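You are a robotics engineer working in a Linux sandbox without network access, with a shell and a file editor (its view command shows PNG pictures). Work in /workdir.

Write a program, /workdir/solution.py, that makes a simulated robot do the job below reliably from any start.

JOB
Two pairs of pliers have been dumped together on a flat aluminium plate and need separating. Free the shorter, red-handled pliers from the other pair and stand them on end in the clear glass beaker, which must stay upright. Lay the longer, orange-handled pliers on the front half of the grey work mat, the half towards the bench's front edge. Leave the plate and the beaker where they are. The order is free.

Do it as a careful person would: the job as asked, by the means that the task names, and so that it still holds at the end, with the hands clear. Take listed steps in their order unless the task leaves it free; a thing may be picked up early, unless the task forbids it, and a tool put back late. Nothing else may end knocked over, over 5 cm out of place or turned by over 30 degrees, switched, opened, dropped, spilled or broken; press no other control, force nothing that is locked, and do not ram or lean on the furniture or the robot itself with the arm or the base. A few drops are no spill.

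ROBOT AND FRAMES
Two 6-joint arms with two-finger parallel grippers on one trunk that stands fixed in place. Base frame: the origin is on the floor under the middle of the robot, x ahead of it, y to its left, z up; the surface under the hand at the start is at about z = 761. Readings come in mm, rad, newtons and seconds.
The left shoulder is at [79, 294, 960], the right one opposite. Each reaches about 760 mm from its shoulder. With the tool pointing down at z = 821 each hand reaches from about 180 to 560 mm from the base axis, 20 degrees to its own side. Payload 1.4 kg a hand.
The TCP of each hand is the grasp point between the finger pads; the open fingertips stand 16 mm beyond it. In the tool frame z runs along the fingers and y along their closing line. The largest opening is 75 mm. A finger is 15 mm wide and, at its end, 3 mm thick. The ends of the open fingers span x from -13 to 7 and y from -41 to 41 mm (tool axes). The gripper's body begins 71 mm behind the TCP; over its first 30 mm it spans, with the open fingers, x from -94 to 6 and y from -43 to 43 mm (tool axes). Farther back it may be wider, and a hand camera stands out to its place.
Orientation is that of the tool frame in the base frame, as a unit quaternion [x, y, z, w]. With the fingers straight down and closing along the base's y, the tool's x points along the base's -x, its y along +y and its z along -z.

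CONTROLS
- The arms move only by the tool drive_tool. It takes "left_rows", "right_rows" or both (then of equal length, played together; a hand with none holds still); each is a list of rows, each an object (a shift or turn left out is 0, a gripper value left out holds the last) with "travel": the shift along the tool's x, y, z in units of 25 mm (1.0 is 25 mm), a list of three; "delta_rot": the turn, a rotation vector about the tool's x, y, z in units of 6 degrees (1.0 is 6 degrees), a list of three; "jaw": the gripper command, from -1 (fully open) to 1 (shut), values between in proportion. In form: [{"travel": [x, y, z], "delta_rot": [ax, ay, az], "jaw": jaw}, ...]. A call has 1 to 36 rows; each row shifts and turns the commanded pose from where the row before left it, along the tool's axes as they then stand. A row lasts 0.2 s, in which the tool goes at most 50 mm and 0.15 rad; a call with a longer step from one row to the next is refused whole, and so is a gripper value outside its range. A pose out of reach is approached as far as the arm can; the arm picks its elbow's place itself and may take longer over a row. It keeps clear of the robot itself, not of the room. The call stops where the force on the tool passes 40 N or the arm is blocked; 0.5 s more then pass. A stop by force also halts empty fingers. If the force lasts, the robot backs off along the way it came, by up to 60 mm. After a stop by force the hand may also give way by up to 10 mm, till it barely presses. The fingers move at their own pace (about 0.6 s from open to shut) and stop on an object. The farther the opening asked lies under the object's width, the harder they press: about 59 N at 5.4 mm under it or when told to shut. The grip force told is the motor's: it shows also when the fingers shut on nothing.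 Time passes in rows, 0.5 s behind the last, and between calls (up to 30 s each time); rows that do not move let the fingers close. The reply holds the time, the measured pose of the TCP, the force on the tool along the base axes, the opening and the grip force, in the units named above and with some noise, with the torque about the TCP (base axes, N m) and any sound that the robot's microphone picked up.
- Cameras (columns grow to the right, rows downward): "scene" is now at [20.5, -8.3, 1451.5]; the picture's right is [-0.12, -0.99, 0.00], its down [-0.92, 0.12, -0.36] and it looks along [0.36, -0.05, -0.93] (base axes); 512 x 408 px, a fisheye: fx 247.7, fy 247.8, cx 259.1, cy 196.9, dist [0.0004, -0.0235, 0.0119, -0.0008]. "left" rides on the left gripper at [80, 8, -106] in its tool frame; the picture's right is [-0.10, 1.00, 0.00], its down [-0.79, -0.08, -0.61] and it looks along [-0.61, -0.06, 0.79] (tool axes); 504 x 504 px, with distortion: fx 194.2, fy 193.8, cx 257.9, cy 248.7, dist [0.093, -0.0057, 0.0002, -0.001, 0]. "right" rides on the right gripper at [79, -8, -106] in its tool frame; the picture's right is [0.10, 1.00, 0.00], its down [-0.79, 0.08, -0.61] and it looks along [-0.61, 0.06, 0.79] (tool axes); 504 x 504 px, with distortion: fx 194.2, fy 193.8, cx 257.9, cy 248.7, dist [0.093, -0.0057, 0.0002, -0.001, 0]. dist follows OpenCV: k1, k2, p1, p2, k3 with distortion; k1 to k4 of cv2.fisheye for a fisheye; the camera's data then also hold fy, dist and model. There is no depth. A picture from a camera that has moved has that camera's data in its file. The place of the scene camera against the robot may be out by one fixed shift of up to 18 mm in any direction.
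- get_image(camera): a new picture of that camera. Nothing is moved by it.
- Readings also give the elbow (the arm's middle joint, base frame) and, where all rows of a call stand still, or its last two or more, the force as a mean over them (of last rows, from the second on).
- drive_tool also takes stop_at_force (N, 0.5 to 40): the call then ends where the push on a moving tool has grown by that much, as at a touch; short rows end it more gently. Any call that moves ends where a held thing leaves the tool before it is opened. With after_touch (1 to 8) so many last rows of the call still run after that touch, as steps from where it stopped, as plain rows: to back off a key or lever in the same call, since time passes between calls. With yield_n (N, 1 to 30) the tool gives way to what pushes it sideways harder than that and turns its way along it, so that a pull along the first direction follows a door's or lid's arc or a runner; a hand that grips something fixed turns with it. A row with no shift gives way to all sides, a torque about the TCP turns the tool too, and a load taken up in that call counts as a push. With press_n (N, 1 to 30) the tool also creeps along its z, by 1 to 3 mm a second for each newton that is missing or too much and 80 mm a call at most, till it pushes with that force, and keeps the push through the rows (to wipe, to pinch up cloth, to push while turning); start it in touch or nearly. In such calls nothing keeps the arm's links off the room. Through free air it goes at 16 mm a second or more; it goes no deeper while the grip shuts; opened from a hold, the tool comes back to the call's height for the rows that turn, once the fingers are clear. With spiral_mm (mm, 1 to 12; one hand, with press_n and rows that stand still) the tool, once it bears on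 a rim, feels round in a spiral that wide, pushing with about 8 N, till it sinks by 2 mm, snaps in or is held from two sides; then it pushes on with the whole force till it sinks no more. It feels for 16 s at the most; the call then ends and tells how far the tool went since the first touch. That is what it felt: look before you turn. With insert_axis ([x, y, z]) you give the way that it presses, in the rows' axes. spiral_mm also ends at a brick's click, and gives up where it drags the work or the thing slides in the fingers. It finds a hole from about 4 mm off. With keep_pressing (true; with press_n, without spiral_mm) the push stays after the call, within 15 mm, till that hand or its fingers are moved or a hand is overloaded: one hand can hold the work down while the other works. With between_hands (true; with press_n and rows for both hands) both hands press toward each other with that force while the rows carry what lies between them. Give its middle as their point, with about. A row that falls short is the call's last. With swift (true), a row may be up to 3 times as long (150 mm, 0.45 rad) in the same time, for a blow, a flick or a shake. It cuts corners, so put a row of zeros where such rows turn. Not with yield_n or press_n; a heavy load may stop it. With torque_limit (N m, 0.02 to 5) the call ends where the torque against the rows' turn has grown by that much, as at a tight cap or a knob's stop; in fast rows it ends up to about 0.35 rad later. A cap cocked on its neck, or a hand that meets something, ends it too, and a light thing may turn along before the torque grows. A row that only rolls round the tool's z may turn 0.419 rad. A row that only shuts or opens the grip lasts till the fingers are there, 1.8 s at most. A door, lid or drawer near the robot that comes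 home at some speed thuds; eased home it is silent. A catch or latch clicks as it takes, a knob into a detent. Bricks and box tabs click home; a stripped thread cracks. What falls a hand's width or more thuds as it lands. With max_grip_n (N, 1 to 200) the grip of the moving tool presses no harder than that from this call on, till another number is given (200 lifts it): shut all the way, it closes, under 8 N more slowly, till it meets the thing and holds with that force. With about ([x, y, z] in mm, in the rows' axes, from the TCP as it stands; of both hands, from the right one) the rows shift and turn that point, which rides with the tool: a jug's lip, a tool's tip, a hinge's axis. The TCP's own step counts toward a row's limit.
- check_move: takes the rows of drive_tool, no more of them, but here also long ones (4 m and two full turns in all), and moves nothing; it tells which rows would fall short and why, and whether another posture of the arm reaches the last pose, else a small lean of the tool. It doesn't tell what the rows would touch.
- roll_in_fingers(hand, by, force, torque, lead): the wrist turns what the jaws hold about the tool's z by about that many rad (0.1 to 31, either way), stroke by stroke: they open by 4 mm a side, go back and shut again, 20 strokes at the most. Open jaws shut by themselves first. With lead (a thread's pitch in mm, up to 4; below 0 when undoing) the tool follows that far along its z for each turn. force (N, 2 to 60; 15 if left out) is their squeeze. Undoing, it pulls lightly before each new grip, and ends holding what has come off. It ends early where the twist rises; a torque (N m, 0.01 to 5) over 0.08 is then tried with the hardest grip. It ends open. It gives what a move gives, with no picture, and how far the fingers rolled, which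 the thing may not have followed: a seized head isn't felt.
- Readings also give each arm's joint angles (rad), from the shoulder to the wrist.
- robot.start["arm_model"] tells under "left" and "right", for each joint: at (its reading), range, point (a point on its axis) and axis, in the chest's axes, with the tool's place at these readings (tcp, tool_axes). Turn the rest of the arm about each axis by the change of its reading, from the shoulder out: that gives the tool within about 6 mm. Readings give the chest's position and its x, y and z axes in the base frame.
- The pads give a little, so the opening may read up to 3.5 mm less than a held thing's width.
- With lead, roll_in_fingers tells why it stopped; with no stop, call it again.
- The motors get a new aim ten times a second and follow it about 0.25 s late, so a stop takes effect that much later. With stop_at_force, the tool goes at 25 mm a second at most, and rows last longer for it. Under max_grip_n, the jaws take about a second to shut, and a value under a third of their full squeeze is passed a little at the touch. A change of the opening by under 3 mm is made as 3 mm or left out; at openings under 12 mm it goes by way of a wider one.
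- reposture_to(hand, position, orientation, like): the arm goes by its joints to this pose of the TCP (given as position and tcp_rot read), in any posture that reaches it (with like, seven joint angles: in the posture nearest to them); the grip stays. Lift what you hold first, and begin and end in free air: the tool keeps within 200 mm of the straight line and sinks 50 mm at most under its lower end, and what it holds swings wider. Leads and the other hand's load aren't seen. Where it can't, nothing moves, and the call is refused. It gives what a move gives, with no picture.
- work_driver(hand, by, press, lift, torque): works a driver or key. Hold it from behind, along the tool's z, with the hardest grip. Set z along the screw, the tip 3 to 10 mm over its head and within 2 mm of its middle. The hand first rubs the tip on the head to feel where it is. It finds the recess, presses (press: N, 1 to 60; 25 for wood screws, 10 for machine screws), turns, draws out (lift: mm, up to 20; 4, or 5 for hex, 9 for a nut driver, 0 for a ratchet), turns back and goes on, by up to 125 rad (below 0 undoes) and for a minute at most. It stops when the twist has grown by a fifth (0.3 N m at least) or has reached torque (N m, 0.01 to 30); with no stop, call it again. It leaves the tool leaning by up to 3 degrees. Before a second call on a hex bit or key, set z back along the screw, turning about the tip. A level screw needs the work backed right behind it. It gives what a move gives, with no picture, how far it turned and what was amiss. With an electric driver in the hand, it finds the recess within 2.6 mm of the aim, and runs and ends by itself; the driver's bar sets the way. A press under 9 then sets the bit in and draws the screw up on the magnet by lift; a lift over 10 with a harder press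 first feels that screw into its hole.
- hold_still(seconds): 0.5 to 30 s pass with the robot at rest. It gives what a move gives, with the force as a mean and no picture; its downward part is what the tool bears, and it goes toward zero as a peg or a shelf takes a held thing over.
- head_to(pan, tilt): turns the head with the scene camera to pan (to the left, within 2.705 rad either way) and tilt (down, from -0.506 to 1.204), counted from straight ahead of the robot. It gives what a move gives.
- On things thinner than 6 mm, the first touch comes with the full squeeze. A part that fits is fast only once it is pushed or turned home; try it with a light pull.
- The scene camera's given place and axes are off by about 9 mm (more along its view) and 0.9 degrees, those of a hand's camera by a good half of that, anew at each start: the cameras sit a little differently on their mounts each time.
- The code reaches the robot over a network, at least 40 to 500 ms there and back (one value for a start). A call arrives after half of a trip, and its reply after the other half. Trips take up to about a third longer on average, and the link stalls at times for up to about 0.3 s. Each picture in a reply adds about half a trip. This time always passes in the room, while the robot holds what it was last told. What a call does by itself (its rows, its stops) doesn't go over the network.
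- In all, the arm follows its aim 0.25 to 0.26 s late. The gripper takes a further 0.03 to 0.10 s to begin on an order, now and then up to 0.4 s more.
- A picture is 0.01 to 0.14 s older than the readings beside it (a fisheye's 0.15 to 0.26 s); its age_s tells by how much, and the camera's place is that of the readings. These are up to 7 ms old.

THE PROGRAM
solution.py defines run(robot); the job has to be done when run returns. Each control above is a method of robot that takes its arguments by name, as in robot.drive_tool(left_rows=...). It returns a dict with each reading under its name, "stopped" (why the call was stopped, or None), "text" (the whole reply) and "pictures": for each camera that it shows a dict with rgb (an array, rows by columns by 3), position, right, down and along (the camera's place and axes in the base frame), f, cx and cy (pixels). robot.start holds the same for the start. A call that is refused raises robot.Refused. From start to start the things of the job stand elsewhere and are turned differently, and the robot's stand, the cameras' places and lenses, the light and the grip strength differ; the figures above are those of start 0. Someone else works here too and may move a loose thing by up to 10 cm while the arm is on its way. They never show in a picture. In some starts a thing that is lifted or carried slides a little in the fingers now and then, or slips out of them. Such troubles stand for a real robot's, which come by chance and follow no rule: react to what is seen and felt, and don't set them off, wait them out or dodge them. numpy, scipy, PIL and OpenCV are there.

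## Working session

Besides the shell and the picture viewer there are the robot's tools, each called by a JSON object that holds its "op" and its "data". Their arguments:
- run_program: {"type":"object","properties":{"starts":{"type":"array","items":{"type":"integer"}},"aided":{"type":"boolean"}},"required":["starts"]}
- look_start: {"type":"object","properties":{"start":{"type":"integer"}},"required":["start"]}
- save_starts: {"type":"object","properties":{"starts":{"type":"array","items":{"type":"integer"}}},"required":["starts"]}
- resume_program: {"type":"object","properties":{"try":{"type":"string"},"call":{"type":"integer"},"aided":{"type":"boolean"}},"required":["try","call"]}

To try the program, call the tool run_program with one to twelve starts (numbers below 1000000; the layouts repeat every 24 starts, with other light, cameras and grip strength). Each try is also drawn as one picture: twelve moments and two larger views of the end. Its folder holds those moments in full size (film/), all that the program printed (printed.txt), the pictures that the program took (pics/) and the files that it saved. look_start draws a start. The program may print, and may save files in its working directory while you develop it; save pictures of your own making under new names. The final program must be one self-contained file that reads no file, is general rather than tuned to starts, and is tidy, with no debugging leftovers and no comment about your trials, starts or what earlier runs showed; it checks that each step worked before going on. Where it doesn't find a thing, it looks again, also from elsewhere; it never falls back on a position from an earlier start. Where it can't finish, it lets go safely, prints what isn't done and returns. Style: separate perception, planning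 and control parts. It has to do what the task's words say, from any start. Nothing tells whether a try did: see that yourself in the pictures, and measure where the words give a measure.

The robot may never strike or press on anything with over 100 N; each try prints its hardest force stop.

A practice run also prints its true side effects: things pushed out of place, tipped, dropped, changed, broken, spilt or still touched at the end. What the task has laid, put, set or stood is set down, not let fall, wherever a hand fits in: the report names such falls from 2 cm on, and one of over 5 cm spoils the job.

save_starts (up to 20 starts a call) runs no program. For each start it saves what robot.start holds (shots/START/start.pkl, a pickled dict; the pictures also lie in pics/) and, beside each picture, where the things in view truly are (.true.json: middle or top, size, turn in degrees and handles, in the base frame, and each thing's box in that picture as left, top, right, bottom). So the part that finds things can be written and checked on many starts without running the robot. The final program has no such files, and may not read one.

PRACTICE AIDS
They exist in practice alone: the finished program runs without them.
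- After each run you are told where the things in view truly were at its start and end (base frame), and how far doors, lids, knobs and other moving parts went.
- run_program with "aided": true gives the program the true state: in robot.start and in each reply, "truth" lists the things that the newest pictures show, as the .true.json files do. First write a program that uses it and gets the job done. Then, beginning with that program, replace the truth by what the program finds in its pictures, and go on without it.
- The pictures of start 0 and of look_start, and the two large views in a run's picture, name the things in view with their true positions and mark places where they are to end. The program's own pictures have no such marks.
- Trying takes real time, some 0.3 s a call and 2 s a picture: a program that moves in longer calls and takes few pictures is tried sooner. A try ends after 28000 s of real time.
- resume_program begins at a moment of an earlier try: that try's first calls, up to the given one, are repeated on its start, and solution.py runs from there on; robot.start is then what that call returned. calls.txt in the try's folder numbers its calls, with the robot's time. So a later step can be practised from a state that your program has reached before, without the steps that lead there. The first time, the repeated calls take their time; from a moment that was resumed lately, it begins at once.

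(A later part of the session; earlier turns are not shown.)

```bash
cd /workdir && cat src/p2_planning.py
```

```text
# ============================================================================
# Planning
# ============================================================================

GRIP_DEPTH = 7.5     # of the fingertips under the handles' middle plane
HOVER = 100.0        # height over a thing from which the hand first looks at it
SKIM = 20.0          # height at which the fingers clear a pair that lies flat
WIDE_SPLAY = 4 * DEG  # handles that are splayed further are shut before they are gripped
FAIR = 0.2           # a rating that will do

# Where along a pair it may be gripped, and by how many degrees the fingers' slanted back
# edges may be tipped toward it; each with the best rating that such a grip can earn.
GRIP_PLACES = {RED: ((12, 2.0), (4, 0.9), (-6, 0.6), (30, 0.5), (46, 0.3)),
               ORANGE: ((50, 2.0), (30, 0.95), (66, 0.9), (8, 0.6), (82, 0.3))}
GRIP_TILTS = {RED: ((25, 2.0), (30, 2.0), (20, 0.95), (12, 0.9), (0, 0.9), (-10, 0.5)),
              ORANGE: ((12, 2.0), (24, 2.0), (0, 0.9), (-10, 0.5))}

# By how many degrees a pair may be set down with one handle first, and the best rating for that.
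LAY_ROLLS = ((0, 2.0), (8, 0.95), (15, 0.85))

# Balls (x, y, z, radius) in the tool's axes that cover one finger and the gripper's body.
FINGER_BALLS = np.array([(0, 1, 12, 6), (-5, 6, -15, 10), (-5, 16, -50, 12),
                         (-40, 8, -25, 10), (-45, 14, -55, 12), (-85, 8, -62, 12)], float)
BODY_BALLS = np.array([(x, y, -85, 20) for x in (-12, -44, -76) for y in (-26, 26)]
                      + [(-44, 0, -120, 38), (-44, 0, -165, 40), (80, 0, -106, 28), (35, 0, -120, 22)])

TRUNK = np.array([(130, y, z) for y in range(-400, 401, 20) for z in range(760, 981, 20)], float)


def angle_about(axis, start, end):
    """The turn about an axis that brings one direction nearest to another."""
    start, end = (v - (v @ axis)[..., None] * axis for v in (start, end))
    return np.arctan2(np.cross(start, end) @ axis, (start * end).sum(-1))


class Arm:
    """The kinematics of one arm, for many poses at a time."""

    JOINTS = [0, 1, 3, 4, 5, 6]
    HARMLESS = np.array([0, 0, 0, 0, 0, 0.08])  # by how much each joint may fall short

    def __init__(self, start, side):
        model = start["arm_model"][side]
        chest = frame(start["chest position"], np.transpose(start["chest axes"]))
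        self.zero = np.array(model["at"])[self.JOINTS]
        self.low, self.high = np.array(model["range"])[self.JOINTS].T
        self.points = carry(chest, np.array(model["point"])[self.JOINTS])
        self.axes = unit(np.array(model["axis"])[self.JOINTS] @ chest[:3, :3].T)
        self.home = chest @ frame(model["tcp"], Rotation.from_matrix(
            np.transpose(model["tool_axes"])).as_matrix())
        self.wrist = self.points[5] + self.axes[5] * ((self.points[4] - self.points[5]) @ self.axes[5])

        # Balls that cover the forearm and the wrist's motor, and the joint that carries each.
        elbow, hinge = self.points[2:4]
        motor = self.wrist + 60 * unit(self.points[4] - self.wrist)
        self.balls = np.vstack([np.linspace(elbow, hinge, 6), motor, motor + (hinge - self.wrist) * 0.6])
        self.radii = np.array([45, 42, 40, 40, 40, 45, 40, 34])
        self.carriers = [2] * 6 + [3] * 2

    def _swing(self, joint, angles):
        poses = np.tile(np.eye(4), (len(angles), 1, 1))
        poses[:, :3, :3] = Rotation.from_rotvec(angles[:, None] * self.axes[joint]).as_matrix()
        poses[:, :3, 3] = self.points[joint] - poses[:, :3, :3] @ self.points[joint]
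        return poses

    def forward(self, joints):
        """The tool's poses, and the centres of the arm's balls."""
        swings = (self._swing(joint, angles) for joint, angles in enumerate((joints - self.zero).T))
        motions = list(itertools.accumulate(swings, np.matmul))
        centres = [motions[joint][:, :3, :3] @ ball + motions[joint][:, :3, 3]
                   for joint, ball in zip(self.carriers, self.balls)]
        return motions[-1] @ self.home, np.stack(centres, axis=1)

    def solve(self, poses):
        """The joint angles for tool poses, and how far they stay from the arm's limits."""
        base, pitch, yaw, roll = self.axes[[0, 1, 4, 5]]
        shoulder, elbow, hinge = self.points[1:4]
        motion = poses @ inverse(self.home)
        wrist = motion[:, :3, :3] @ self.wrist + motion[:, :3, 3]
        pan = angle_about(base, self.wrist - self.points[0], wrist - self.points[0])
        motion = self._swing(0, -pan) @ motion

        pointing = motion[:, :3, :3] @ roll
        at_home = angle_about(yaw, pitch, roll)
        sway = np.sign(at_home) * np.arccos(np.clip(pointing @ pitch, -1, 1)) - at_home
        swayed = self._swing(4, sway)[:, :3, :3]
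        dip = angle_about(pitch, swayed @ roll, pointing)
        dipped = self._swing(1, dip)[:, :3, :3]
        spin = angle_about(roll, yaw, np.swapaxes(dipped @ swayed, 1, 2) @ motion[:, :3, :3] @ yaw)

        goal = motion[:, :3, :3] @ self.wrist + motion[:, :3, 3] + dipped @ (hinge - self.wrist)
        upper, fore, span = (np.linalg.norm(np.cross(v, pitch), axis=-1)
                             for v in (elbow - shoulder, hinge - elbow, goal - shoulder))
        bend = np.arccos(np.clip((span ** 2 - upper ** 2 - fore ** 2) / (2 * upper * fore), -1, 1))
        at_home = angle_about(pitch, elbow - shoulder, hinge - elbow)
        flex = np.sign(at_home) * bend - at_home
        flexed = self._swing(2, flex)[:, :3, :3] @ (hinge - elbow) + elbow
        lift = angle_about(pitch, flexed - shoulder, goal - shoulder)

        signs = np.sign(self.axes[1:4] @ pitch)
        joints = self.zero + np.column_stack(
            [pan, signs[0] * lift, signs[1] * flex, signs[2] * (dip - lift - flex), sway, spin])
        middle = (self.low + self.high) / 2
        joints = middle + (joints - middle + np.pi) % (2 * np.pi) - np.pi
        margin = (np.minimum(joints - self.low, self.high - joints) + self.HARMLESS).min(1)
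        return joints, np.minimum(margin, (bend - 0.25) / 2)

    def within_limits(self, poses):
        """The nearest poses that the joints allow, keeping the place rather than the turn."""
        allowed = np.array(poses)
        for _ in range(2):
            allowed[:, :3, 3] = np.array(poses)[:, :3, 3]
            joints = self.solve(allowed)[0]
            limited = np.clip(joints, self.low + 0.035, self.high - 0.035)
            beyond = (limited != joints).any(1)
            allowed[beyond] = self.forward(limited)[0][beyond]
        return allowed


def grip_on(tilt, facing):
    """The tool's pose on a place of a pair of pliers.

    With facing 1 the hand's camera is on the side of the head, with -1 on that of the handles.
    """
    pose = frame(turn=np.diag([facing, -facing, -1.0])) @ frame(turn=(0, tilt, 0))
    ends = carry(pose, FINGER_END)
    return shifted(pose, (-ends[:, 0].mean(), 0, -GRIP_DEPTH - ends[:, 2].min()))


def grips_on(pair, handle):
    """Poses of the tool on a pair, each with the best rating that it can earn.

    With handle 0 they span both handles; with 1 or -1 the fingers stay level and take only one.
    """
    for (place, by_place), facing, (tilt, by_tilt) in itertools.product(
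            GRIP_PLACES[pair.shape], (1, -1), GRIP_TILTS[pair.shape]):
        seat = frame((place, 0, 0))
        if handle:
            along = pair.handle(place + 5, handle) - pair.handle(place - 5, handle)
            seat = inverse(pair.pose) @ level_frame(*pair.handle(place, handle), np.arctan2(along[1], along[0]))
        yield seat @ grip_on(tilt * DEG, facing), min(by_place, by_tilt)


def rods_beside(pairs, tool, depth):
    """Where on the closing line these pairs lie, as far as they are `depth` inside a finger's outline."""
    rods = np.vstack([np.empty((0, 3))] + [pair.points(pair.shape.rods) for pair in pairs])
    x, y, z = carry(inverse(tool), rods).T
    (front, _, end), (back, _, _) = FINGER_END
    inside = np.min([front - x, end - z, (x - back + end - z) / np.sqrt(2)], axis=0)
    return y[inside > depth]


def finger_places(pair, others, tool, width):
    """Rating, opening and sideways shift with which the fingers best get down beside a width.

    No part of another pair may get caught as they shut. One that lies deep is better missed,
    but a finger that lands on it is low enough.
    """
    out = width / 2 + np.arange(2, 24, 0.5)
    caught = rods_beside(others, tool, 3.5)
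    ratings = []
    for side in (1, -1):
        clear, landing = (
            np.abs(side * rods - out[:, None]).min(1, initial=30) - Pliers.HALF_THICKNESS - FINGER_THICKNESS / 2
            for rods in (rods_beside([pair, *others], tool, -8),
                         np.r_[rods_beside([pair], tool, -8), rods_beside(others, tool, 0)]))
        limit = (side * caught)[side * caught > width / 2 - 3].min(initial=np.inf)
        rating = np.maximum(soft_cap((clear - 1) / 3), 0.25 * soft_cap((landing - 1) / 3))
        ratings.append(np.where(out < limit, rating, 0))
    openings, shifts = out[:, None] + out - FINGER_THICKNESS, (out[:, None] - out) / 2
    rating = np.minimum.outer(*ratings) * (openings <= FULL_OPENING) * (np.abs(shifts) <= 9)
    best = np.unravel_index(np.argmax(rating - 0.001 * np.abs(shifts)), rating.shape)
    return rating[best], openings[best], shifts[best]


def held_width(load):
    """The width of what lies between the fingers."""
    place = inverse(load.pose)[0, 3]
    if held_by_one_handle(load):
        return 2 * float(load.shape.radius(np.clip(place, load.shape.end, load.shape.collar)))
    return load.shape.width(place, load.splay)


def centred(load):
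    """A load as it sits once the fingers have shut on it."""
    place, side, _ = inverse(load.pose)[:3, 3]
    if held_by_one_handle(load):
        return load.at(shifted(load.pose, (0, -load.handle(place, np.sign(side))[1], 0)))
    return Placed(load.shape, shifted(load.pose, (0, -carry(load.pose, (place, 0, 0))[1], 0)))


def upright_dip(load):
    """How far the fingers point down while the red pliers in them hang head down."""
    return np.arcsin(load.pose[2, 0])


def at_beaker(mouth, load, shift, dip=None):
    """The tool's pose with the red pliers' tip at a shift from the beaker's mouth.

    The mouth's x points away from the hand. A dip turns the hand's camera toward the rim.
    """
    lean = 0 if dip is None else dip - upright_dip(load)
    swing = frame(RED.tip * UP, (0, lean, 0)) @ frame(-RED.tip * UP)
    return mouth @ frame(shift) @ swing @ head_down(0) @ inverse(load.pose)


def first_look(mouth, load, side=0):
    """Where the hand first looks past the red pliers at the rim, from straight before it or from a side."""
    return at_beaker(mouth, load, (-50 - 15 * abs(side), 45 * side, 42), 37 * DEG)


def last_look(mouth, load):
    """Where it looks again before they go in."""
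    return at_beaker(mouth, load, (-40, 0, 22), 30 * DEG)


def park_pose(side):
    """Where a hand is out of the scene camera's way."""
    sign = 1 if side == "left" else -1
    return level_frame(255, sign * 410, 1035, sign * 225 * DEG) @ frame(turn=(np.pi, 0, 0))


def staged(poses):
    """Where the hand waits before it comes in low, from the robot's side, to lay a thing down."""
    return shifted(poses, (-45, 0, 55))


def on_front_half(pair, mat):
    x, y, _ = carry(inverse(mat), pair.footprint).T
    return x.min() > -MAT_SIZE[0] / 2 - 10 and x.max() < 10 and np.abs(y).max() < MAT_SIZE[1] / 2


def piled(scene):
    """Whether the red pliers lie on the orange ones."""
    return len(scene.lying) == 2 and overlap(scene.lying[ORANGE], scene.lying[RED])


def resting_height(pair, scene):
    """The height of a pair's middle if it lies flat on one surface, else None."""
    ground = ground_under(pair, scene.plate)
    if piled(scene) or np.mean(ground == np.median(ground)) < 0.8:
        return None
    return np.median(ground) + 7.5


def hand_balls(load):
    finger = FINGER_BALLS + (0, (FULL_OPENING if load is None else held_width(load) + 10) / 2, 0, 0)
    return np.vstack([finger, finger * (1, -1, 1, 1), BODY_BALLS])


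def load_balls(load):
    return np.column_stack([load.footprint, np.full(len(load.footprint), 6)])


def soft_cap(rating):
    return np.minimum(rating, 0.9 + 0.1 * rating)


@dataclass
class Grip:
    """A hand's pose on a pair, and the opening with which it gets there."""

    hand: object
    handle: int
    pose: np.ndarray
    opening: float
    rating: float


class Planner:
    """Chooses grips, resting places and routes in one surveyed scene.

    Choices are rated by their tightest margin: 1 is comfortable, 0 is no margin at all.
    """

    def __init__(self, scene):
        self.scene = scene
        beaker = [] if scene.rim is None else [beaker_points(scene.rim, scene.red_stands)]
        self.without_beaker = cKDTree(np.vstack([scene.clutter, TRUNK]))
        self.everything = cKDTree(np.vstack([scene.clutter, TRUNK] + beaker))

    def room(self, hand, joints, balls, obstacles, floor=-np.inf):
        """The least free space round the arm's and the tool's balls, per set of joint angles."""
        poses, on_arm = hand.arm.forward(joints)
        centres = balls[:, :3] @ np.swapaxes(poses[:, :3, :3], 1, 2) + poses[:, None, :3, 3]
        centres = np.concatenate([centres, on_arm], axis=1) + hand.offset
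        radii = np.r_[balls[:, 3], hand.arm.radii]
        distance = np.minimum(obstacles.query(centres, distance_upper_bound=85)[0], 85)
        return (np.minimum(distance, centres[..., 2] - floor) - radii).min(1)

    def rate(self, hand, stages, balls, obstacles, rating, bar):
        """Lower the ratings of choices by how well the hand takes up their poses in all stages."""
        rating = np.array(rating, float)
        for with_room in (False, True):
            for poses in stages:
                alive = np.flatnonzero(rating > bar)
                if not len(alive):
                    return rating
                joints, margin = hand.arm.solve(shifted(poses[alive], -hand.offset))
                if with_room:
                    share = (self.room(hand, joints, balls, obstacles) - 2) / 23
                else:
                    share = margin / 0.2
                rating[alive] = np.minimum(rating[alive], soft_cap(share))
        return rating

    def route(self, hand, goal):
        """Poses, as the arm reads them, that lead to a goal clear of all things; or None."""
        arm = hand.arm
        ends = arm.solve(np.array([hand.reading, shifted(goal, -hand.offset)]))[0]
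        ends = np.clip(ends, arm.low, arm.high)
        balls = hand_balls(hand.load)
        if hand.load is not None:
            balls = np.vstack([balls, load_balls(hand.load)])
        share = np.linspace(0, 1, 31)

        def room(joints):
            return self.room(hand, joints, balls, self.everything, floor=PLATE_Z + 15)

        first, last = np.minimum(room(ends) - 3, 30)
        needed = np.interp(share, [0, 0.4, 0.6, 1], [first, 30, 30, last])
        scatter = np.random.default_rng(0).normal(size=(400, 6)) * np.linspace(0, 0.6, 400)[:, None]
        best, best_slack = None, -12
        for via in np.clip(ends.mean(0) + scatter, arm.low + 0.1, arm.high - 0.1):
            joints = np.clip(CubicSpline([0, 0.5, 1], [ends[0], via, ends[1]])(share), arm.low, arm.high)
            slack = (room(joints) - needed).min()
            if slack > best_slack:
                best, best_slack = joints, slack
            if slack >= 0:
                break
        return None if best is None else arm.forward(CubicSpline(share, best)(np.linspace(0, 1, 200)))[0]

    def stand(self, hand, load, bar=0.0):
        """Rating, and the beaker's mouth as turned for the hand."""
        if self.scene.rim is None:
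            return 0.0, None
        azimuths = np.arange(-180, 180, 7.5) * DEG
        mouths = np.array([level_frame(*self.scene.rim[:3, 3], azimuth) for azimuth in azimuths])
        bottoms = at_beaker(mouths, load, -BEAKER_DEPTH * UP)
        over_rim = carry(bottoms[0], [*FINGER_END, (-45, 0, -17)])[:, 2].min() - RIM_Z
        ceiling = soft_cap(min((over_rim - 2) / 8, (upright_dip(load) - 0.1) / 0.2))
        stages = [bottoms, first_look(mouths, load), last_look(mouths, load),
                  at_beaker(mouths, load, 20 * UP), bottoms @ frame((0, 0, -60))]
        ratings = self.rate(hand, stages, hand_balls(None), self.without_beaker,
                            np.full(len(mouths), ceiling), bar)
        return ratings.max(), mouths[ratings.argmax()]

    def spots(self, pliers, area, size, yaws, flat_things):
        """Poses of the pliers lying inside a rectangle, rated by their distance from edges and things."""
        cell, border = 4.0, 8.0
        half = np.array(size) / 2 + border
        x, y = np.meshgrid(*(np.arange(-h, h + 1, cell) for h in half), indexing="ij")
        ground = carry(area, np.stack([x, y, 0 * x], -1))
        ground[..., 2] = BENCH_Z + 2
        others = [pair.footprint for pair in self.scene.lying.values() if pair.shape is not pliers]
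        things = cKDTree(np.vstack([self.everything.data, *others, *flat_things]))
        from_things = np.minimum(things.query(ground, distance_upper_bound=60)[0], 60)
        from_edges = np.minimum(half[0] - np.abs(x), half[1] - np.abs(y)) - border
        free = soft_cap(np.minimum((from_things - 3) / 13, (from_edges + 3) / 16))
        places = np.random.default_rng(0).permutation(np.column_stack([x[free > 0], y[free > 0]]))
        poses, ratings = [], []
        for yaw in np.asarray(yaws) * DEG:
            fitting, rating = places, np.full(len(places), 2.0)
            for point in carry(level_frame(0, 0, 0, yaw), pliers.footprint[::-1])[:, :2]:
                cells = (fitting + point + half).T / cell
                rating = np.minimum(rating, ndimage.map_coordinates(free, cells, order=1))
                fitting, rating = fitting[rating > 0.05], rating[rating > 0.05]
            for index in np.argsort(-np.minimum(rating, 1), kind="stable")[:150]:
                poses.append(area @ level_frame(*fitting[index], Pliers.HALF_THICKNESS + 1, yaw))
                ratings.append(rating[index])
        return np.reshape(poses, (-1, 4, 4)), np.array(ratings)

    @cached_property
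    def mat_spots(self):
        """Resting places for the orange pliers on the mat's front half."""
        front_half = self.scene.mat @ frame((-MAT_SIZE[0] / 4, 0, 0))
        return self.spots(ORANGE, front_half, (MAT_SIZE[0] / 2, MAT_SIZE[1] - 50), range(0, 360, 4), [])

    @cached_property
    def bench_spots(self):
        """Places on the bench before the left arm where a pair may rest to be gripped anew."""
        plate = self.scene.plate
        covered = [] if plate is None else [carry(plate, PLATE.points * s) for s in np.linspace(0, 1, 12)]
        area = level_frame(340, 200, BENCH_Z)
        yaws = {RED: range(-165, -74, 15), ORANGE: range(0, 360, 15)}
        return {pliers: self.spots(pliers, area, (240, 440), yaws[pliers], covered) for pliers in yaws}

    def lay(self, hand, load, spots, bar=0.0):
        """Rating and pose for setting the load down on the best of these resting places."""
        flat, ratings = spots
        best = (0.0, None)
        for roll, ceiling in LAY_ROLLS if len(flat) else ():
            toward_robot = Rotation.from_rotvec(np.outer(np.sign(flat[:, 0, 1]), (roll * DEG, 0, 0)))
            poses = shifted(flat, 22 * np.sin(roll * DEG) * UP)
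            poses[:, :3, :3] = flat[:, :3, :3] @ toward_robot.as_matrix()
            tools = poses @ inverse(load.pose)
            stages = [tools, shifted(tools, SKIM * UP), staged(tools)]
            rating = self.rate(hand, stages, hand_balls(load), self.everything,
                               np.minimum(ratings, ceiling), bar)
            if rating.max() > bar:
                best, bar = (rating.max(), poses[rating.argmax()]), rating.max() + 0.03
        return best

    def finish(self, hand, load, bar=0.0):
        """The rating for bringing a load to where it belongs."""
        if held_by_one_handle(load):
            return 0.0
        if load.shape is RED:
            return self.stand(hand, load, bar)[0]
        return self.lay(hand, load, self.mat_spots, bar)[0]

    def put_aside(self, hand, load, bar=0.0):
        """The rating for laying a load on the bench."""
        return self.lay(hand, load, self.bench_spots[load.shape], bar)[0]

    def best_grip(self, hands, pair, sequel=None, handle=0):
        """The best grip on a pair, or None; sequel(hand, load, bar) rates what follows."""
        others = [other for other in self.scene.lying.values() if other.shape is not pair.shape]
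        best, bar = None, 0.03
        for grip, ceiling in grips_on(pair, handle):
            tool, load = pair.pose @ grip, centred(pair.at(inverse(grip)))
            play, opening, shift = finger_places(pair, others, tool, held_width(pair.at(inverse(grip))))
            for hand in hands:
                rating = self.rate(hand, [tool[None], shifted(tool[None], HOVER * UP)], hand_balls(None),
                                   self.everything, [min(ceiling, play)], bar)[0]
                if sequel and rating > bar:
                    rating = min(rating, sequel(hand, load, bar))
                if rating > bar:
                    best, bar = Grip(hand, handle, grip @ frame((0, shift, 0)), opening, rating), rating + 0.03
        return best

    def pick(self, hands, pair, misses):
        """A grip that serves to the end, or else the best one for putting the pair aside.

        `misses` lists the handles of the grips that have just failed; those are trusted less.
        """
        def trust(grip):
            return grip.rating * 0.15 ** misses.count(grip.handle) if grip else 0

        grips = [self.best_grip(hands, pair, self.finish)]
        if trust(grips[0]) < FAIR:
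            grips += [self.best_grip(hands, pair, self.put_aside, handle) for handle in (0, 1, -1)]
        return max(grips, key=trust)
```

```bash
cd /workdir && cat src/p3_control.py
```

```text
# ============================================================================
# Control
# ============================================================================

class Setback(Exception):
    """A step did not work out; the job goes on from a new look at the bench."""


class Hand:
    """One arm with its gripper and camera.

    `reading` is the tool's pose as the motors tell it, `aim` the pose that the
    arm was last told, and `pose` where the fingers are in the world.
    """

    # How far the aim may lie beyond a goal; this bounds the push on whatever is in the way.
    LEAD = (np.array([-14, -14, -13]), np.array([14, 14, 35]))
    LEAD_ANGLE = 4 * DEG

    def __init__(self, robot, side):
        self.robot, self.side = robot, side
        self.arm = Arm(robot.start, side)
        self.note(robot.start)
        self.aim, self.aim_in_doubt = self.reading, False
        self.mount = inverse(self.reading) @ View(robot.start["pictures"][side]).pose
        self.offset = self.usual_offset = np.zeros(3)
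        self.twist = np.eye(4)
        self.finger_shifts = []
        self.load, self.load_seen = None, False
        self.trail = []

    def note(self, reply):
        turn = Rotation.from_quat(reply[f"{self.side}_tcp_rot"]).as_matrix()
        self.reading = frame(reply[f"{self.side}_position"], turn)
        self.opening = reply[f"{self.side}_gripper_width"]
        self.joints = reply[f"{self.side}_joint angles"]

    @property
    def pose(self):
        return shifted(self.reading, self.offset) @ self.twist

    @property
    def lowest(self):
        """The height of the load's lowest point."""
        return carry(self.pose, self.load.footprint)[:, 2].min()

    def tie(self, view, seen, known):
        """Tie the hand and its picture to the world by a thing whose pose is known, if it is seen."""
        if seen is None:
            return False
        correction = known @ inverse(seen.pose)
        pose = correction @ self.pose
        view.pose = correction @ view.pose
        self.offset = pose[:3, 3] - self.reading[:3, 3]
        self.twist = frame(turn=turn_between(self.reading, pose))
        return True

    def look(self):
        """A picture in the world's axes, with the gripper left out."""
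        view = View(self.robot.get_image(camera=self.side)["pictures"][self.side])
        self.reading = view.pose @ inverse(self.mount)
        if self.load is None and self.opening > FULL_OPENING - 2 and len(self.finger_shifts) < 5:
            match = find_fingers(view, self.reading, self.opening)
            if match:
                self.finger_shifts.append(carry(inverse(self.reading), match.pose[:3, 3]))
        shift = np.median(self.finger_shifts, axis=0) if self.finger_shifts else np.zeros(3)
        view.pose = self.pose @ frame(-shift) @ self.mount
        hide_gripper(view, self.pose, self.opening)
        return view

    def drive(self, rows):
        reply = self.robot.drive_tool(**{f"{self.side}_rows": rows})
        self.note(reply)
        fell_short = "out of reach" in reply["text"]
        if reply["stopped"] or fell_short:
            self.aim = self.reading
            self.aim_in_doubt |= fell_short
        self.check_load()
        if reply["stopped"] or fell_short:
            raise Setback(f"the {self.side} arm was stopped: {reply['stopped'] or 'out of reach'}")

    def follow(self, aims):
        """Take the tool through poses as the arm reads them, one a row."""
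        aims = self.arm.within_limits(aims)
        for first in range(0, len(aims), 36):
            rows = []
            for aim in aims[first:first + 36]:
                rows.append({"travel": (carry(inverse(self.aim), aim[:3, 3]) / 25).tolist(),
                             "delta_rot": (turn_between(self.aim, aim) / (6 * DEG)).tolist()})
                self.aim = aim
            self.drive(rows)

    def renew_aim(self):
        """Tell the arm its aim outright after it has fallen short; this needs free air."""
        if self.aim_in_doubt:
            self.aim_in_doubt = False
            self.note(self.robot.reposture_to(
                hand=self.side, position=self.aim[:3, 3].tolist(), like=list(self.joints),
                orientation=Rotation.from_matrix(self.aim[:3, :3]).as_quat().tolist()))

    def check_load(self):
        if self.load is not None and self.opening < 6:
            name, self.load = self.load.shape.cue, None
            raise Setback(f"the {name} pliers have slipped out of the fingers")

    def sweep(self, path):
        """Go along a dense path, starting and ending gently."""
        lengths = [max(distance / 30, angle / 0.1) for distance, angle in map(gap, path, path[1:])]
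        along = np.r_[0, np.cumsum(lengths)]
        shares = np.linspace(0, 1, int(along[-1] * 1.3) + 3)[1:]
        shares = (shares + shares ** 2 * (3 - 2 * shares)) / 2
        aims, last = [], self.aim
        for index in np.minimum(np.searchsorted(along, shares * along[-1]), len(path) - 1):
            aims += list(line_between(last, path[index], 45, 0.14))
            last = path[index]
        self.twist, self.trail = np.eye(4), []
        self.follow(aims)

    def move(self, goal, tolerance=1.5, step=12.0):
        """Go straight to a pose in the world and make up for the soft joints; tells what is left."""
        wanted = shifted(goal @ inverse(self.twist), -self.offset)
        self.trail.append(self.pose)
        for _ in range(5):
            distance, angle = gap(self.reading, wanted)
            if max(distance, angle / (0.7 * DEG)) < tolerance:
                break
            lead = np.clip(self.aim[:3, 3] - self.reading[:3, 3], *self.LEAD)
            turn = turn_between(self.reading, self.aim)
            turn = unit(turn) * min(np.linalg.norm(turn), self.LEAD_ANGLE)
            self.follow(line_between(self.aim, shifted(wanted @ frame(turn=turn), lead), step, 0.06))
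        return gap(self.reading, wanted)[0]

    def retrace(self):
        """Go back the way that the hand has come since its last long move."""
        for pose in self.trail[::-1]:
            self.move(pose, 8)
        self.trail = []

    def touch_down(self, reach):
        """Sink in small steps till the load or the fingers are borne from below; tells if they are."""
        self.trail.append(self.pose)
        start = self.reading[2, 3]
        free_lag = min(start - self.aim[2, 3] + 18, 6)  # joint friction holds the arm up at first
        while start - self.reading[2, 3] < reach:
            before = self.reading[2, 3]
            self.follow([shifted(self.aim, -4 * UP)])
            lag = self.reading[2, 3] - self.aim[2, 3]
            if before - self.reading[2, 3] > 2.5:
                free_lag = lag
            if lag > free_lag + 9:
                self.follow([shifted(self.aim, 6 * UP)])
                return True
        return False

    def open(self, opening=FULL_OPENING):
        self.load = None
        if abs(self.opening - opening) > 2:
            self.drive([{"jaw": max(-1.0, 1 - 2 * opening / FULL_OPENING)}, {}])

    def shut(self):
        self.drive([{"jaw": 1.0}, {}, {}])


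class Job:
    """The job's steps; each checks its outcome and raises a Setback if that is amiss."""

    HEAD_POSES = ((0.0, 1.05), (-0.3, 1.15), (0.3, 0.95))
    ATTEMPTS = 10

    def __init__(self, robot):
        self.robot = robot
        self.hands = [Hand(robot, "left"), Hand(robot, "right")]
        self.scene = self.planner = self.last_rim = None
        self.misses = []

    @property
    def holder(self):
        return next((hand for hand in self.hands if hand.load), None)

    # -- Looking ---------------------------------------------------------------

    def survey(self):
        """Take the arms out of the way and look at the bench, from elsewhere if need be."""
        for hand in self.hands:
            hand.retrace()
            self.park(hand)
            hand.renew_aim()
            hand.offset = hand.usual_offset
        held = [hand.load.shape for hand in self.hands if hand.load]
        for pan, tilt in self.HEAD_POSES:
            self.robot.head_to(pan=pan, tilt=tilt)
            view = View(self.robot.get_image(camera="scene")["pictures"]["scene"])
            scene = read_scene(view, self.scene and self.scene.mat, self.last_rim)
            if scene is None:
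                continue
            self.scene, self.planner = scene, Planner(scene)
            self.last_rim = self.last_rim if scene.rim is None else scene.rim
            found = [*scene.lying, *held] + [RED] * scene.red_stands
            if scene.rim is not None and RED in found and ORANGE in found:
                return
        if self.scene is None:
            raise Setback("the mat is not to be seen")

    def look(self, hand):
        """A picture of the hand's camera; it also tells anew how a load sits in the fingers."""
        view = hand.look()
        if hand.load is not None:
            held = find_held(view, hand.pose, hand.load)
            hand.load_seen = held is not None
            if hand.load_seen:
                hand.load = held.at(inverse(hand.pose) @ held.pose)
            hide_pliers(view, hand.load.at(hand.pose @ hand.load.pose))
        return view

    def tie_to_plate(self, hand, view):
        plate = self.scene.plate
        return plate is not None and hand.tie(view, find_plate(view, plate), plate)

    def tie_to_ground(self, hand, view):
        spot = level_frame(*hand.pose[:2, 3], MAT_Z)
        return hand.tie(view, find_ground(view, self.scene, spot), spot)

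    def tie_to_rim(self, hand, reach):
        view = self.look(hand)
        if not hand.load_seen:
            raise Setback("the pliers have shifted in the fingers")
        return hand.tie(view, find_rim(view, self.scene.rim, reach), self.scene.rim)

    def sight(self, hand, pair, first):
        """A lying pair as the hand's camera sees it, for the first time or once more."""
        view = self.look(hand)
        if not self.tie_to_plate(hand, view):
            self.tie_to_ground(hand, view)
        height = resting_height(pair, self.scene)
        if height is None:
            seen = find_near(view, pair, 40 if first else 15, 10 if first else 5)
        else:
            seen = find_near(view, pair.at(flattened(pair.pose, height)), 40 if first else 15, 1)
        if seen is None:
            raise Setback(f"the {pair.shape.cue} pliers are not where they were")
        self.scene.lying[pair.shape] = seen
        if first and piled(self.scene):
            hide_pliers(view, seen)
            under = self.scene.lying[ORANGE]
            self.scene.lying[ORANGE] = find_near(view, under, 8, 1) or under
        return seen

    # -- Moving ----------------------------------------------------------------

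    def travel(self, hand, goal):
        path = self.planner.route(hand, goal)
        if path is None:
            raise Setback(f"the {hand.side} arm has no free way")
        hand.sweep(path)

    def park(self, hand):
        goal = shifted(park_pose(hand.side), hand.offset)
        if gap(hand.pose, goal)[0] < 50:
            return
        if self.planner is None:
            hand.sweep(line_between(hand.reading, goal, 5, 0.02))
        else:
            self.travel(hand, goal)

    # -- Steps -----------------------------------------------------------------

    def hover(self, pair, choose):
        """Bring a hand over a pair and settle on a grip, by choose(hands, pair), from what it sees."""
        hands, arrived = self.hands, False
        for _ in range(3):
            grip = choose(hands, pair)
            if grip is None:
                raise Setback(f"no hand has a useful grip on the {pair.shape.cue} pliers")
            hand, above = grip.hand, shifted(pair.pose @ grip.pose, HOVER * UP)
            distance, angle = gap(hand.pose, above)
            if arrived and distance < 60 and angle < 35 * DEG:
                return pair, grip
            hand.open()
            self.travel(hand, above)
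            pair = self.sight(hand, pair, first=True)
            for other in self.hands:
                if other is hand or not other.finger_shifts:
                    other.offset = other.usual_offset = hand.offset
            hands, arrived = [hand], True
        return pair, grip

    def enclose(self, pair, grip):
        """Shut the fingers on a lying pair; returns the pair in the tool's axes."""
        hand, name = grip.hand, pair.shape.cue
        flat = resting_height(pair, self.scene) is not None
        hand.open(grip.opening)
        for height, tolerance in ((42, 2.5), (19, 1.5), (8 if flat else 4, 1.5)):
            hand.move(shifted(pair.pose @ grip.pose, height * UP), tolerance)
            pair = self.sight(hand, pair, first=False)
        goal = pair.pose @ grip.pose
        hand.move(shifted(goal, 4 * flat * UP))
        if flat:
            hand.touch_down(10)
        self.misses.append(grip.handle)
        if hand.pose[2, 3] - goal[2, 3] > (7 if flat else 5):
            raise Setback(f"the fingers do not get round the {name} pliers")
        load = centred(pair.at(inverse(hand.pose) @ pair.pose))
        hand.shut()
        if not -7 < hand.opening - held_width(load) < 6:
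            hand.open(grip.opening)
            raise Setback(f"the fingers did not shut on the {name} pliers alone")
        self.misses.clear()
        return load

    def close_up(self, pair):
        """Squeeze a pair that lies open, so that the fingers fit round more of it."""
        pair, grip = self.hover(pair, self.planner.best_grip)
        self.enclose(pair, grip)
        grip.hand.open()

    def pick(self, pair):
        """Take up a lying pair with a grip that suits what follows."""
        pair, grip = self.hover(pair, partial(self.planner.pick, misses=self.misses))
        hand = grip.hand
        hand.load, hand.trail = self.enclose(pair, grip), []
        hand.follow(line_between(hand.aim, shifted(hand.aim, 42 * UP), 6, 1))
        hand.follow(line_between(hand.aim, shifted(hand.aim, (HOVER - 20) * UP), 15, 1))
        self.tie_to_ground(hand, self.look(hand))

    def stand(self, hand):
        """Stand the red pliers head down in the beaker."""
        _, mouth = self.planner.stand(hand, hand.load)

        def bring_tip_to(height, tolerance):
            hand.move(at_beaker(mouth, hand.load, height * UP), tolerance)

        self.travel(hand, shifted(first_look(mouth, hand.load), 25 * UP - 15 * mouth[:3, 0]))
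        for side in (0, 1, -1):
            hand.move(first_look(mouth, hand.load, side), 6)
            if self.tie_to_rim(hand, 40):
                break
        else:
            raise Setback("the beaker is not where it was")
        hand.move(last_look(mouth, hand.load), 4)
        if not self.tie_to_rim(hand, 18):
            raise Setback("the beaker's rim is not before the pliers")
        bring_tip_to(20, 3)
        bring_tip_to(-18, 3)
        self.tie_to_rim(hand, 9)
        bring_tip_to(-45, 2.5)
        self.look(hand)
        bring_tip_to(-72, 2.5)
        if not hand.touch_down(32):
            raise Setback("the pliers do not reach the beaker's bottom")
        self.look(hand)
        if hand.lowest > RIM_Z - BEAKER_DEPTH + 20:
            raise Setback("the pliers are held up above the beaker's bottom")
        hand.open()
        self.scene.red_stands = True
        self.planner = Planner(self.scene)
        hand.trail = []
        hand.move(hand.pose @ frame((0, 0, -65)), 12)
        hand.move(shifted(hand.pose, 50 * UP), 12)
        hand.trail = []

    def lay(self, hand, spots):
        """Lay the held pliers flat on the best of these resting places."""
        rating, spot = self.planner.lay(hand, hand.load, spots)
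        if rating <= 0:
            raise Setback("no free place is in reach with this grip")
        self.travel(hand, shifted(staged(spot @ inverse(hand.load.pose)), 25 * UP))
        self.tie_to_ground(hand, self.look(hand))
        hand.move(staged(spot @ inverse(hand.load.pose)), 4)
        self.tie_to_ground(hand, self.look(hand))
        hand.move(shifted(spot, SKIM * UP) @ inverse(hand.load.pose), 2.5)
        self.tie_to_ground(hand, self.look(hand))
        hand.move(shifted(spot, 14 * UP) @ inverse(hand.load.pose), 2)
        if not hand.touch_down(28):
            raise Setback("the pliers do not reach the surface")
        self.tie_to_ground(hand, self.look(hand))
        if hand.lowest > spot[2, 3] + 15:
            raise Setback("the pliers are held up above the surface")
        tool = hand.pose
        hand.open(hand.opening + 12)
        hand.move(shifted(tool, SKIM * UP), 5)
        hand.move(staged(tool), 10)
        hand.trail = []

    # -- The whole job ---------------------------------------------------------

    def undone(self):
        """The pairs that are not yet where they belong."""
        scene, holder = self.scene, self.holder
        done = [RED] if scene and scene.red_stands else []
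        if scene and ORANGE in scene.lying and on_front_half(scene.lying[ORANGE], scene.mat):
            done.append(ORANGE)
        return [pliers for pliers in (RED, ORANGE)
                if pliers not in done or (holder and holder.load.shape is pliers)]

    def advance(self, pliers):
        """Bring a pair to its place, or at least to where it can be gripped better."""
        if pliers is RED and self.scene.rim is None:
            raise Setback("the beaker is not to be seen")
        if self.holder is None:
            pair = self.scene.lying.get(pliers)
            if pair is None:
                raise Setback(f"the {pliers.cue} pliers are not to be seen")
            if pair.splay > WIDE_SPLAY and not piled(self.scene) and not self.misses:
                return self.close_up(pair)
            self.pick(pair)
        hand = self.holder
        if not hand.load_seen or self.planner.finish(hand, hand.load) < 0.05:
            self.lay(hand, self.planner.bench_spots[pliers])
        elif pliers is RED:
            self.stand(hand)
        else:
            self.lay(hand, self.planner.mat_spots)

    def next_pair(self, attempts):
        """The pair to work on: the one in hand, else one that is worth a try and not lain on."""
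        if self.holder:
            return self.holder.load.shape
        return next((pliers for pliers in self.undone()
                     if attempts[pliers] < self.ATTEMPTS and (pliers is RED or not piled(self.scene))), None)

    def work(self):
        attempts = {RED: 0, ORANGE: 0}
        for _ in range(3 * self.ATTEMPTS):
            try:
                self.survey()
                pliers = self.next_pair(attempts)
                if pliers is None:
                    return
                attempts[pliers] += 1
                if attempts[pliers] <= self.ATTEMPTS:
                    self.advance(pliers)
                else:
                    self.lay(self.holder, self.planner.bench_spots[pliers])
            except (Setback, self.robot.Refused) as setback:
                print(f"Setback: {setback}.")


def run(robot):
    job = Job(robot)
    job.work()
    wanted = {RED: "the red pliers do not stand in the beaker",
              ORANGE: "the orange pliers do not lie on the mat's front half"}
    for pliers in job.undone():
        print(f"Not done: {wanted[pliers]}.")
```

```bash
cd /workdir && cat dev/t46.py; echo ------; cat dev/exp_piles.py; echo ------; cat dev/dbg.py; echo -----; cat dev/ed.py dev/t26.py dev/t40.py dev/key.sh dev/show2.py
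```

```text
# random piles
from t26 import *
from scipy.optimize import linprog
def rest(o,x,y,yaw,splay):
    r=Placed(RED,level_frame(x,y,0,yaw),splay); loc=RED.splayed(RED.rods,splay); a=r.points(RED.rods)[:,None]; b=o.points(ORANGE.rods)
    ap=np.linalg.norm((a-b)[...,:2],axis=-1); h=np.maximum(np.where(ap<13.5,b[:,2]+np.sqrt(np.maximum(13.5**2-ap**2,0)),0).max(1),776)
    s=linprog([1,0,45],A_ub=-np.c_[np.ones(len(loc)),loc[:,1],loc[:,0]],b_ub=-h,bounds=[(None,None)]*3)
    return s.fun,r.at(level_frame(x,y,s.x[0],yaw)@frame(turn=(np.arctan(s.x[1]),-np.arctan(s.x[2]),0)))
def piles(o,n,seed):
    rng=np.random.default_rng(seed)
    for k in range(n):
        p=np.r_[o.pose[:2,3]+rng.normal(0,[16,12]),yaw_of(o.pose)+rng.normal(0,12*DEG),rng.choice([0,0,0,4,12])*DEG]; e,r=rest(o,*p)
        for i in range(rng.choice([0,25])):
            q=p+rng.normal(0,[2,1,.03,0]); e2,r2=rest(o,*q)
            if e2<e-0.4: p,e,r=q,e2,r2
        yield r
if __name__=='__main__':
  res=[]
  for n,sc,hands in scenes(0):
    if n not in (0,11,4,7): continue
    o=sc.lying[ORANGE]=Placed(ORANGE,flattened(sc.lying[ORANGE].pose,776)); P=Planner(sc); red=sc.lying[RED]
    for z,roll in ((790,8),(785,6.5)):
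        r=sc.lying[RED]=red.at(flattened(red.pose,z)@frame(turn=(roll*DEG,-2.5*DEG,0))); g=P.pick(hands,r,[]); print(n,'%.2f'%g.rating,desc(g.pose),g.opening)
    for r in piles(o,20,n):
        r=sc.lying[RED]=r.at(shifted(r.pose,-2*UP)); g=P.pick(hands[:1],r,[])
        res.append((g.rating if g else 0,g.handle if g else 9,bool(g and P.finish(g.hand,centred(r.at(inverse(g.pose))))>.05)))
        if not g or g.rating<.2: print('  poor',res[-1],(inverse(o.pose)@r.pose)[:3,3],ypr(inverse(o.pose)@r.pose),r.splay/DEG)
  res=np.array(res); print(np.percentile(res[:,0],[5,10,25,50,75]).round(2).tolist(),np.unique(res[:,1],return_counts=True),res[:,2].mean())
------

# ---- experiment: drop the red pair back on the pile a few times ----
Job.ATTEMPTS=20; _drops=[0]; _pick=Job.pick
def _pick2(job,pair):
    _pick(job,pair); h=job.holder
    if pair.shape is RED and _drops[0]<3:
        rng=np.random.default_rng(int(abs(job.robot.start['left_position'][0])*10)+_drops[0]); _drops[0]+=1
        o=job.scene.lying[ORANGE].pose
        goal=level_frame(*(o[:2,3]+rng.uniform(-1,1,2)*[22,15]),825,yaw_of(o)+rng.uniform(-14,14)*DEG)@frame(turn=(rng.uniform(-10,10)*DEG,0,0))
        h.move(shifted(goal,50*UP)@inverse(h.load.pose),8); h.move(goal@inverse(h.load.pose),5); h.open(); h.move(shifted(h.pose,70*UP),10); h.trail=[]
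        raise Setback('induced')
Job.pick=_pick2
------


# ---- development trace (not part of the final file) ----
import pickle as _pk, traceback as _tb
np.set_printoptions(precision=1, suppress=True, linewidth=220)
_LOG=[]; _T=[0.0]; _LAST=[None]
def _ypr(T): return Rotation.from_matrix(T[:3,:3]).as_euler('ZYX',degrees=True)
_F=open('trace.txt','w'); _print=print
def _say(*a): _print('%5.1f'%_T[0],*a,file=_F,flush=True)
def print(*a): _say('>>>>',*a); _print('%.0f'%_T[0],*a)
def _pl(m): return m and dict(cue=m.shape.cue,pose=m.pose,splay=m.splay,hits=m.hits,visible=m.visible)
def _rec(kind,view,**k): _LOG.append(dict(kind=kind,pic=view._pic,n=view._n,pose=view.pose.copy(),**k))
_vi=View.__init__; _N=[0]
def _vinit(s,p): _vi(s,p); s._pic=p; _N[0]+=1; s._n=_N[0]
View.__init__=_vinit
def _wrap(name,fn):
    o=globals()[name]
    def w(*a,**k):
        r=o(*a,**k); fn(r,*a,**k); return r
    globals()[name]=w
def _wrapm(cls,name,after=None,before=None):
    o=getattr(cls,name)
    def w(*a,**k):
        b=before(*a,**k) if before else None
        r=o(*a,**k)
        if after: after(r,b,*a,**k)
        return r
    setattr(cls,name,w)
_wrap('best_of',lambda r,*a:_LAST.__setitem__(0,r))
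def _q(m): l=m or _LAST[0]; return ('' if m else 'FAILED ')+'%d/%d'%(l.hits,l.visible)
def _held(m,view,tool,load):
    l=m or _LAST[0]; d=inverse(load.pose)@inverse(tool)@l.pose; _rec('held',view,m=_pl(l),tool=tool,load=_pl(load))
    _say('  #%d held'%view._n,_q(m),'change',d[:3,3],_ypr(d),'grip at',(inverse(l.pose)@tool)[:3,3],'splay %.1f'%(l.splay/DEG))
_wrap('find_held',_held)
def _rim(m,view,rim,reach,*a):
    l=m or _LAST[0]; _rec('rim',view,m=_pl(l),rim=rim,reach=reach); _say('  #%d rim'%view._n,_q(m),l.pose[:3,3]-rim[:3,3],_ypr(inverse(rim)@l.pose))
_wrap('find_rim',_rim)
_wrap('find_plate',lambda m,v,p:(_rec('plate',v,m=_pl(m or _LAST[0]),plate=p),m or _say('  #%d plate'%v._n,_q(m))))
_wrap('find_ground',lambda m,v,sc,pv:(_rec('ground',v,pts=carry((m or _LAST[0]).pose,(m or _LAST[0]).shape.points)),_say('  #%d ground'%v._n,_q(m))))
def _near(m,v,pair,reach,*a):
    l=m or _LAST[0]; _rec('near',v,m=_pl(l),pair=_pl(pair),reach=reach); _say('  #%d near'%v._n,_q(m),l.pose[:3,3],_ypr(l.pose),'splay %.1f'%(l.splay/DEG))
_wrap('find_near',_near)
_wrap('find_standing',lambda m,v,rim:m[0]>20 and _say('  standing',m[0],m[1][:2,3]))
def _scene(sc,view,*a,**k):
    _rec('scene',view,scene=sc and dict(mat=sc.mat,plate=sc.plate,rim=sc.rim,stands=sc.red_stands,lying=[_pl(v) for v in sc.lying.values()]))
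    if sc is None: return _say('scene None')
    _say('#%d SCENE plate'%view._n,None if sc.plate is None else sc.plate[:2,3],'rim',None if sc.rim is None else sc.rim[:2,3],'stands',sc.red_stands,{k.cue:np.r_[v.pose[:3,3],_ypr(v.pose)[0],v.splay/DEG,v.hits].round().astype(int).tolist() for k,v in sc.lying.items()})
_wrap('read_scene',_scene)
_wrapm(Hand,'look',lambda v,b,h:_rec('look',v,tool=h.pose,reading=h.reading,aim=h.aim,opening=h.opening,side=h.side,shifts=list(h.finger_shifts),load=_pl(h.load)))
_wrapm(Hand,'tie',lambda r,b,h,v,*a:r and (_rec('tie',v,offset=h.offset,twist=h.twist),_say('  #%d tie'%v._n,'d',h.pose[:3,3]-b[:3,3],'offset',h.offset,'twist',np.degrees(turn_between(np.eye(4),h.twist)))),lambda h,*a:h.pose)
_wrapm(Hand,'move',lambda r,b,h,g,*a,**k:_say('  move to',g[:3,3],'left',h.pose[:3,3]-g[:3,3],'%.1fdeg'%np.degrees(gap(h.pose,g)[1]),'lag',h.reading[:3,3]-h.aim[:3,3]))
_wrapm(Hand,'sweep',lambda r,b,h,*a,**k:_say('  sweep',h.side,h.reading[:3,3],'lag',h.reading[:3,3]-h.aim[:3,3],'%.1fdeg'%np.degrees(gap(h.aim,h.reading)[1])))
_wrapm(Hand,'touch_down',lambda r,b,h,*a:_say('  touch',r,*(('lowest z',h.lowest.round(1),'ypr',_ypr(h.pose@h.load.pose)) if h.load else ('tips z',carry(h.pose,FINGER_END)[:,2].min().round(1))),'lag',h.reading[:3,3]-h.aim[:3,3]))
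_wrapm(Hand,'shut',lambda r,b,h:_say('  shut',h.opening,'fingers',len(h.finger_shifts),h.finger_shifts and np.median(h.finger_shifts,0)))
_wrapm(Planner,'best_grip',lambda r,b,p,hs,pl,*a:_say('PICK',pl.shape.cue,[getattr(x,'__name__',x) for x in a],r and ('%.2f'%r.rating,r.hand.side,round(carry(r.pose,FINGER_END)[:,0].mean()),int(np.sign(r.pose[0,0])),round(np.degrees(np.arcsin(r.pose[2,0]))),float(round(r.pose[1,3],1)),round(r.opening))))
_wrapm(Job,'stand',before=lambda j,h,*a:(lambda r:_say('STAND %.2f'%r[0],round(yaw_of(r[1])/DEG),'dip %.0f'%(upright_dip(h.load)/DEG)))(j.planner.stand(h,h.load)))
def _lay(j,h,spots,*a):
    r,s=j.planner.lay(h,h.load,spots); _say('LAY %.2f'%r,s is not None and (carry(s,(41,0,0)),_ypr(s).round()))
_wrapm(Job,'lay',before=_lay)
class _Spy:
    def __init__(s,r): s._r=r
    def __getattr__(s,n):
        a=getattr(s._r,n)
        if n in('start','Refused'): return a
        def f(**k):
            r=a(**k); _T[0]=r.get('time',_T[0]); t=r.get('text','')
            if r.get('stopped') or 'short' in t or 'sound' in t.lower() or 'heard' in t.lower(): _say('  !!',n,r.get('stopped'),'|',[l[:200] for l in t.split('\n') if 'short' in l or 'sound' in l.lower() or 'heard' in l.lower()][:3])
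            if 'truth' in r and n=='get_image': _LOG.append(dict(kind='truth',n=_N[0]+1,truth=r['truth']))
            return r
        return f
_run=run
def run(robot):
    try: _run(_Spy(robot))
    except Exception: print(_tb.format_exc())
    finally: _print('T %.0f'%_T[0]); _pk.dump(dict(start=robot.start,log=_LOG),open('trace.pkl','wb'))
-----
def sub(path, old, new):
    s=open(path).read(); assert s.count(old)==1,(path,s.count(old),old); open(path,'w').write(s.replace(old,new))
def between(path, start, end, new):
    s=open(path).read(); i=s.index(start); j=s.index(end,i) if end else len(s); open(path,'w').write(s[:i]+new+s[j:])
# planner top views on the recorded scenes
from show import *
import types,time,sys,os
def scenes(fresh):
    if not fresh and os.path.exists('scenes2.pkl'): raw=pickle.load(open('scenes2.pkl','rb'))
    else:
        raw={}
        for name,lg in logs('006_*'):
            sc=read_scene(View(parked(lg))); st={k:lg['start'][k] for k in('arm_model','chest position','chest axes')}
            raw[num(name)]=(dict(vars(sc),lying={k.cue:(p.pose,p.splay) for k,p in sc.lying.items()}),st)
        pickle.dump(raw,open('scenes2.pkl','wb'))
    for n,(d,st) in sorted(raw.items()):
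        sc=Scene(**dict(d,lying={SH[k]:Placed(SH[k],*p) for k,p in d['lying'].items()})); off=sc.plate[:3,3]-plate_c(n); off[2]=0
        yield n,sc,[types.SimpleNamespace(arm=Arm(st,s),offset=off,side=s,load=None) for s in('left','right')]
def desc(g): return (round(carry(g,FINGER_END)[:,0].mean()),int(np.sign(g[0,0])),round(np.degrees(np.arcsin(g[2,0]))),'y%.1f'%g[1,3])
if __name__=='__main__':
    ims=[]
    for n,sc,hands in scenes(len(sys.argv)>1):
        del sc.lying[RED]; sc.red_stands=True; P=Planner(sc); t=time.process_time()
        b,h,g=P.best_grip(hands,sc.lying[ORANGE],P.finish); spot=P.lay(h,Placed(ORANGE,inverse(g)),P.mat_spots)[1]
        rel=inverse(sc.mat)@spot
        print(n,plate_c(n)[:2],'%.2f'%b,'best spot %.2f'%P.mat_spots[1].max(),h.side,desc(g),carry(rel,(41,0,0))[:2]+[610,215.6],round(yaw_of(rel)/DEG),'roll',ypr(rel)[2].round(),'%.1fs'%(time.process_time()-t))
        im=np.full((230,500,3),255,np.uint8); px=lambda p:[(int(190-q[1]*.95+20),int(35-q[0]*.95)) for q in carry(inverse(sc.mat),p)]
        for p in px(carry(sc.mat,MAT.points)): cv2.circle(im,p,1,(0,0,0),-1)
        for q,p in sorted(zip(sc.clutter[:,2],px(sc.clutter)),reverse=True): cv2.circle(im,p,2,(0,0,255) if q<770 else (190,190,190),-1)
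        cv2.line(im,(0,35),(500,35),(0,200,0))
        for p in px(Placed(ORANGE,spot).footprint): cv2.circle(im,p,2,(255,120,0),-1)
        for p,r in zip(px(carry(spot@g,hand_balls(None)[:,:3])),hand_balls(None)[:,3]): cv2.circle(im,p,int(r),(200,0,200),1)
        cv2.putText(im,'%d %.2f'%(n,b),(4,16),0,.6,(0,0,0),2); ims.append(im)
    sheet(ims,3)
# roll estimates with a loose prior
from show import *
def views(run):
    L=trace(run)['log']
    for e in L:
        if e['kind']=='near':
            lk=[x for x in L if x['n']==e['n'] and x['kind']=='look'][0]
            v=View(e['pic']); v.pose=lk['pose']; hide_gripper(v,lk['tool'],lk['opening']); v.pose=e['pose']
            yield e,v,lk
if __name__=='__main__':
  for run in ('013_start4','013_start1','013_start7','013_start2'):
    print(run)
    for e,v,lk in views(run):
        m0=PL(e['m']); z0=789 if m0.shape is RED else 777
        g=Placed(m0.shape,flattened(m0.pose,z0),0.)
        ms=[locate(v,g.at(g.pose@frame(turn=(r*DEG,0,0))),6,[0],leeway(8,6,10,5,1.5),(8,5,3,2,2,2),tries=1) for r in (0,-14,14)]
        print(e['n'],m0.shape.cue,'h%.0f'%(lk['tool'][2,3]-z0),'was',m0.hits,m0.pose[2,3].round(1),ypr(m0.pose)[1:],'|',' | '.join('%d %.1f %s s%.1f'%(m.hits,m.pose[2,3],ypr(m.pose)[1:],m.splay/DEG) for m in ms))
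#!/bin/bash
for d in /workdir/runs/$1*; do echo "== $(basename $d)"; grep -E "PICK|STAND|LAY|touch|shut|>>>>|!!|FAILED|SCENE${2:+|$2}" $d/trace.txt | sed -E 's/ +/ /g; s/fingers [0-9].*//' | cut -c1-190; done
# show2.py cols zoom box run:n,n run:n,n ...
from show import *
a=sys.argv; box=tuple(map(int,a[3].split(','))) if a[3]!='-' else None; ims=[]
for x in a[4:]:
    r,ns=x.split(':'); L=trace(r.replace('_','_start'))['log']
    ims+=[overlay(L,int(n),float(a[2]),box) for n in ns.split(',')]
sheet(ims,int(a[1]))
```

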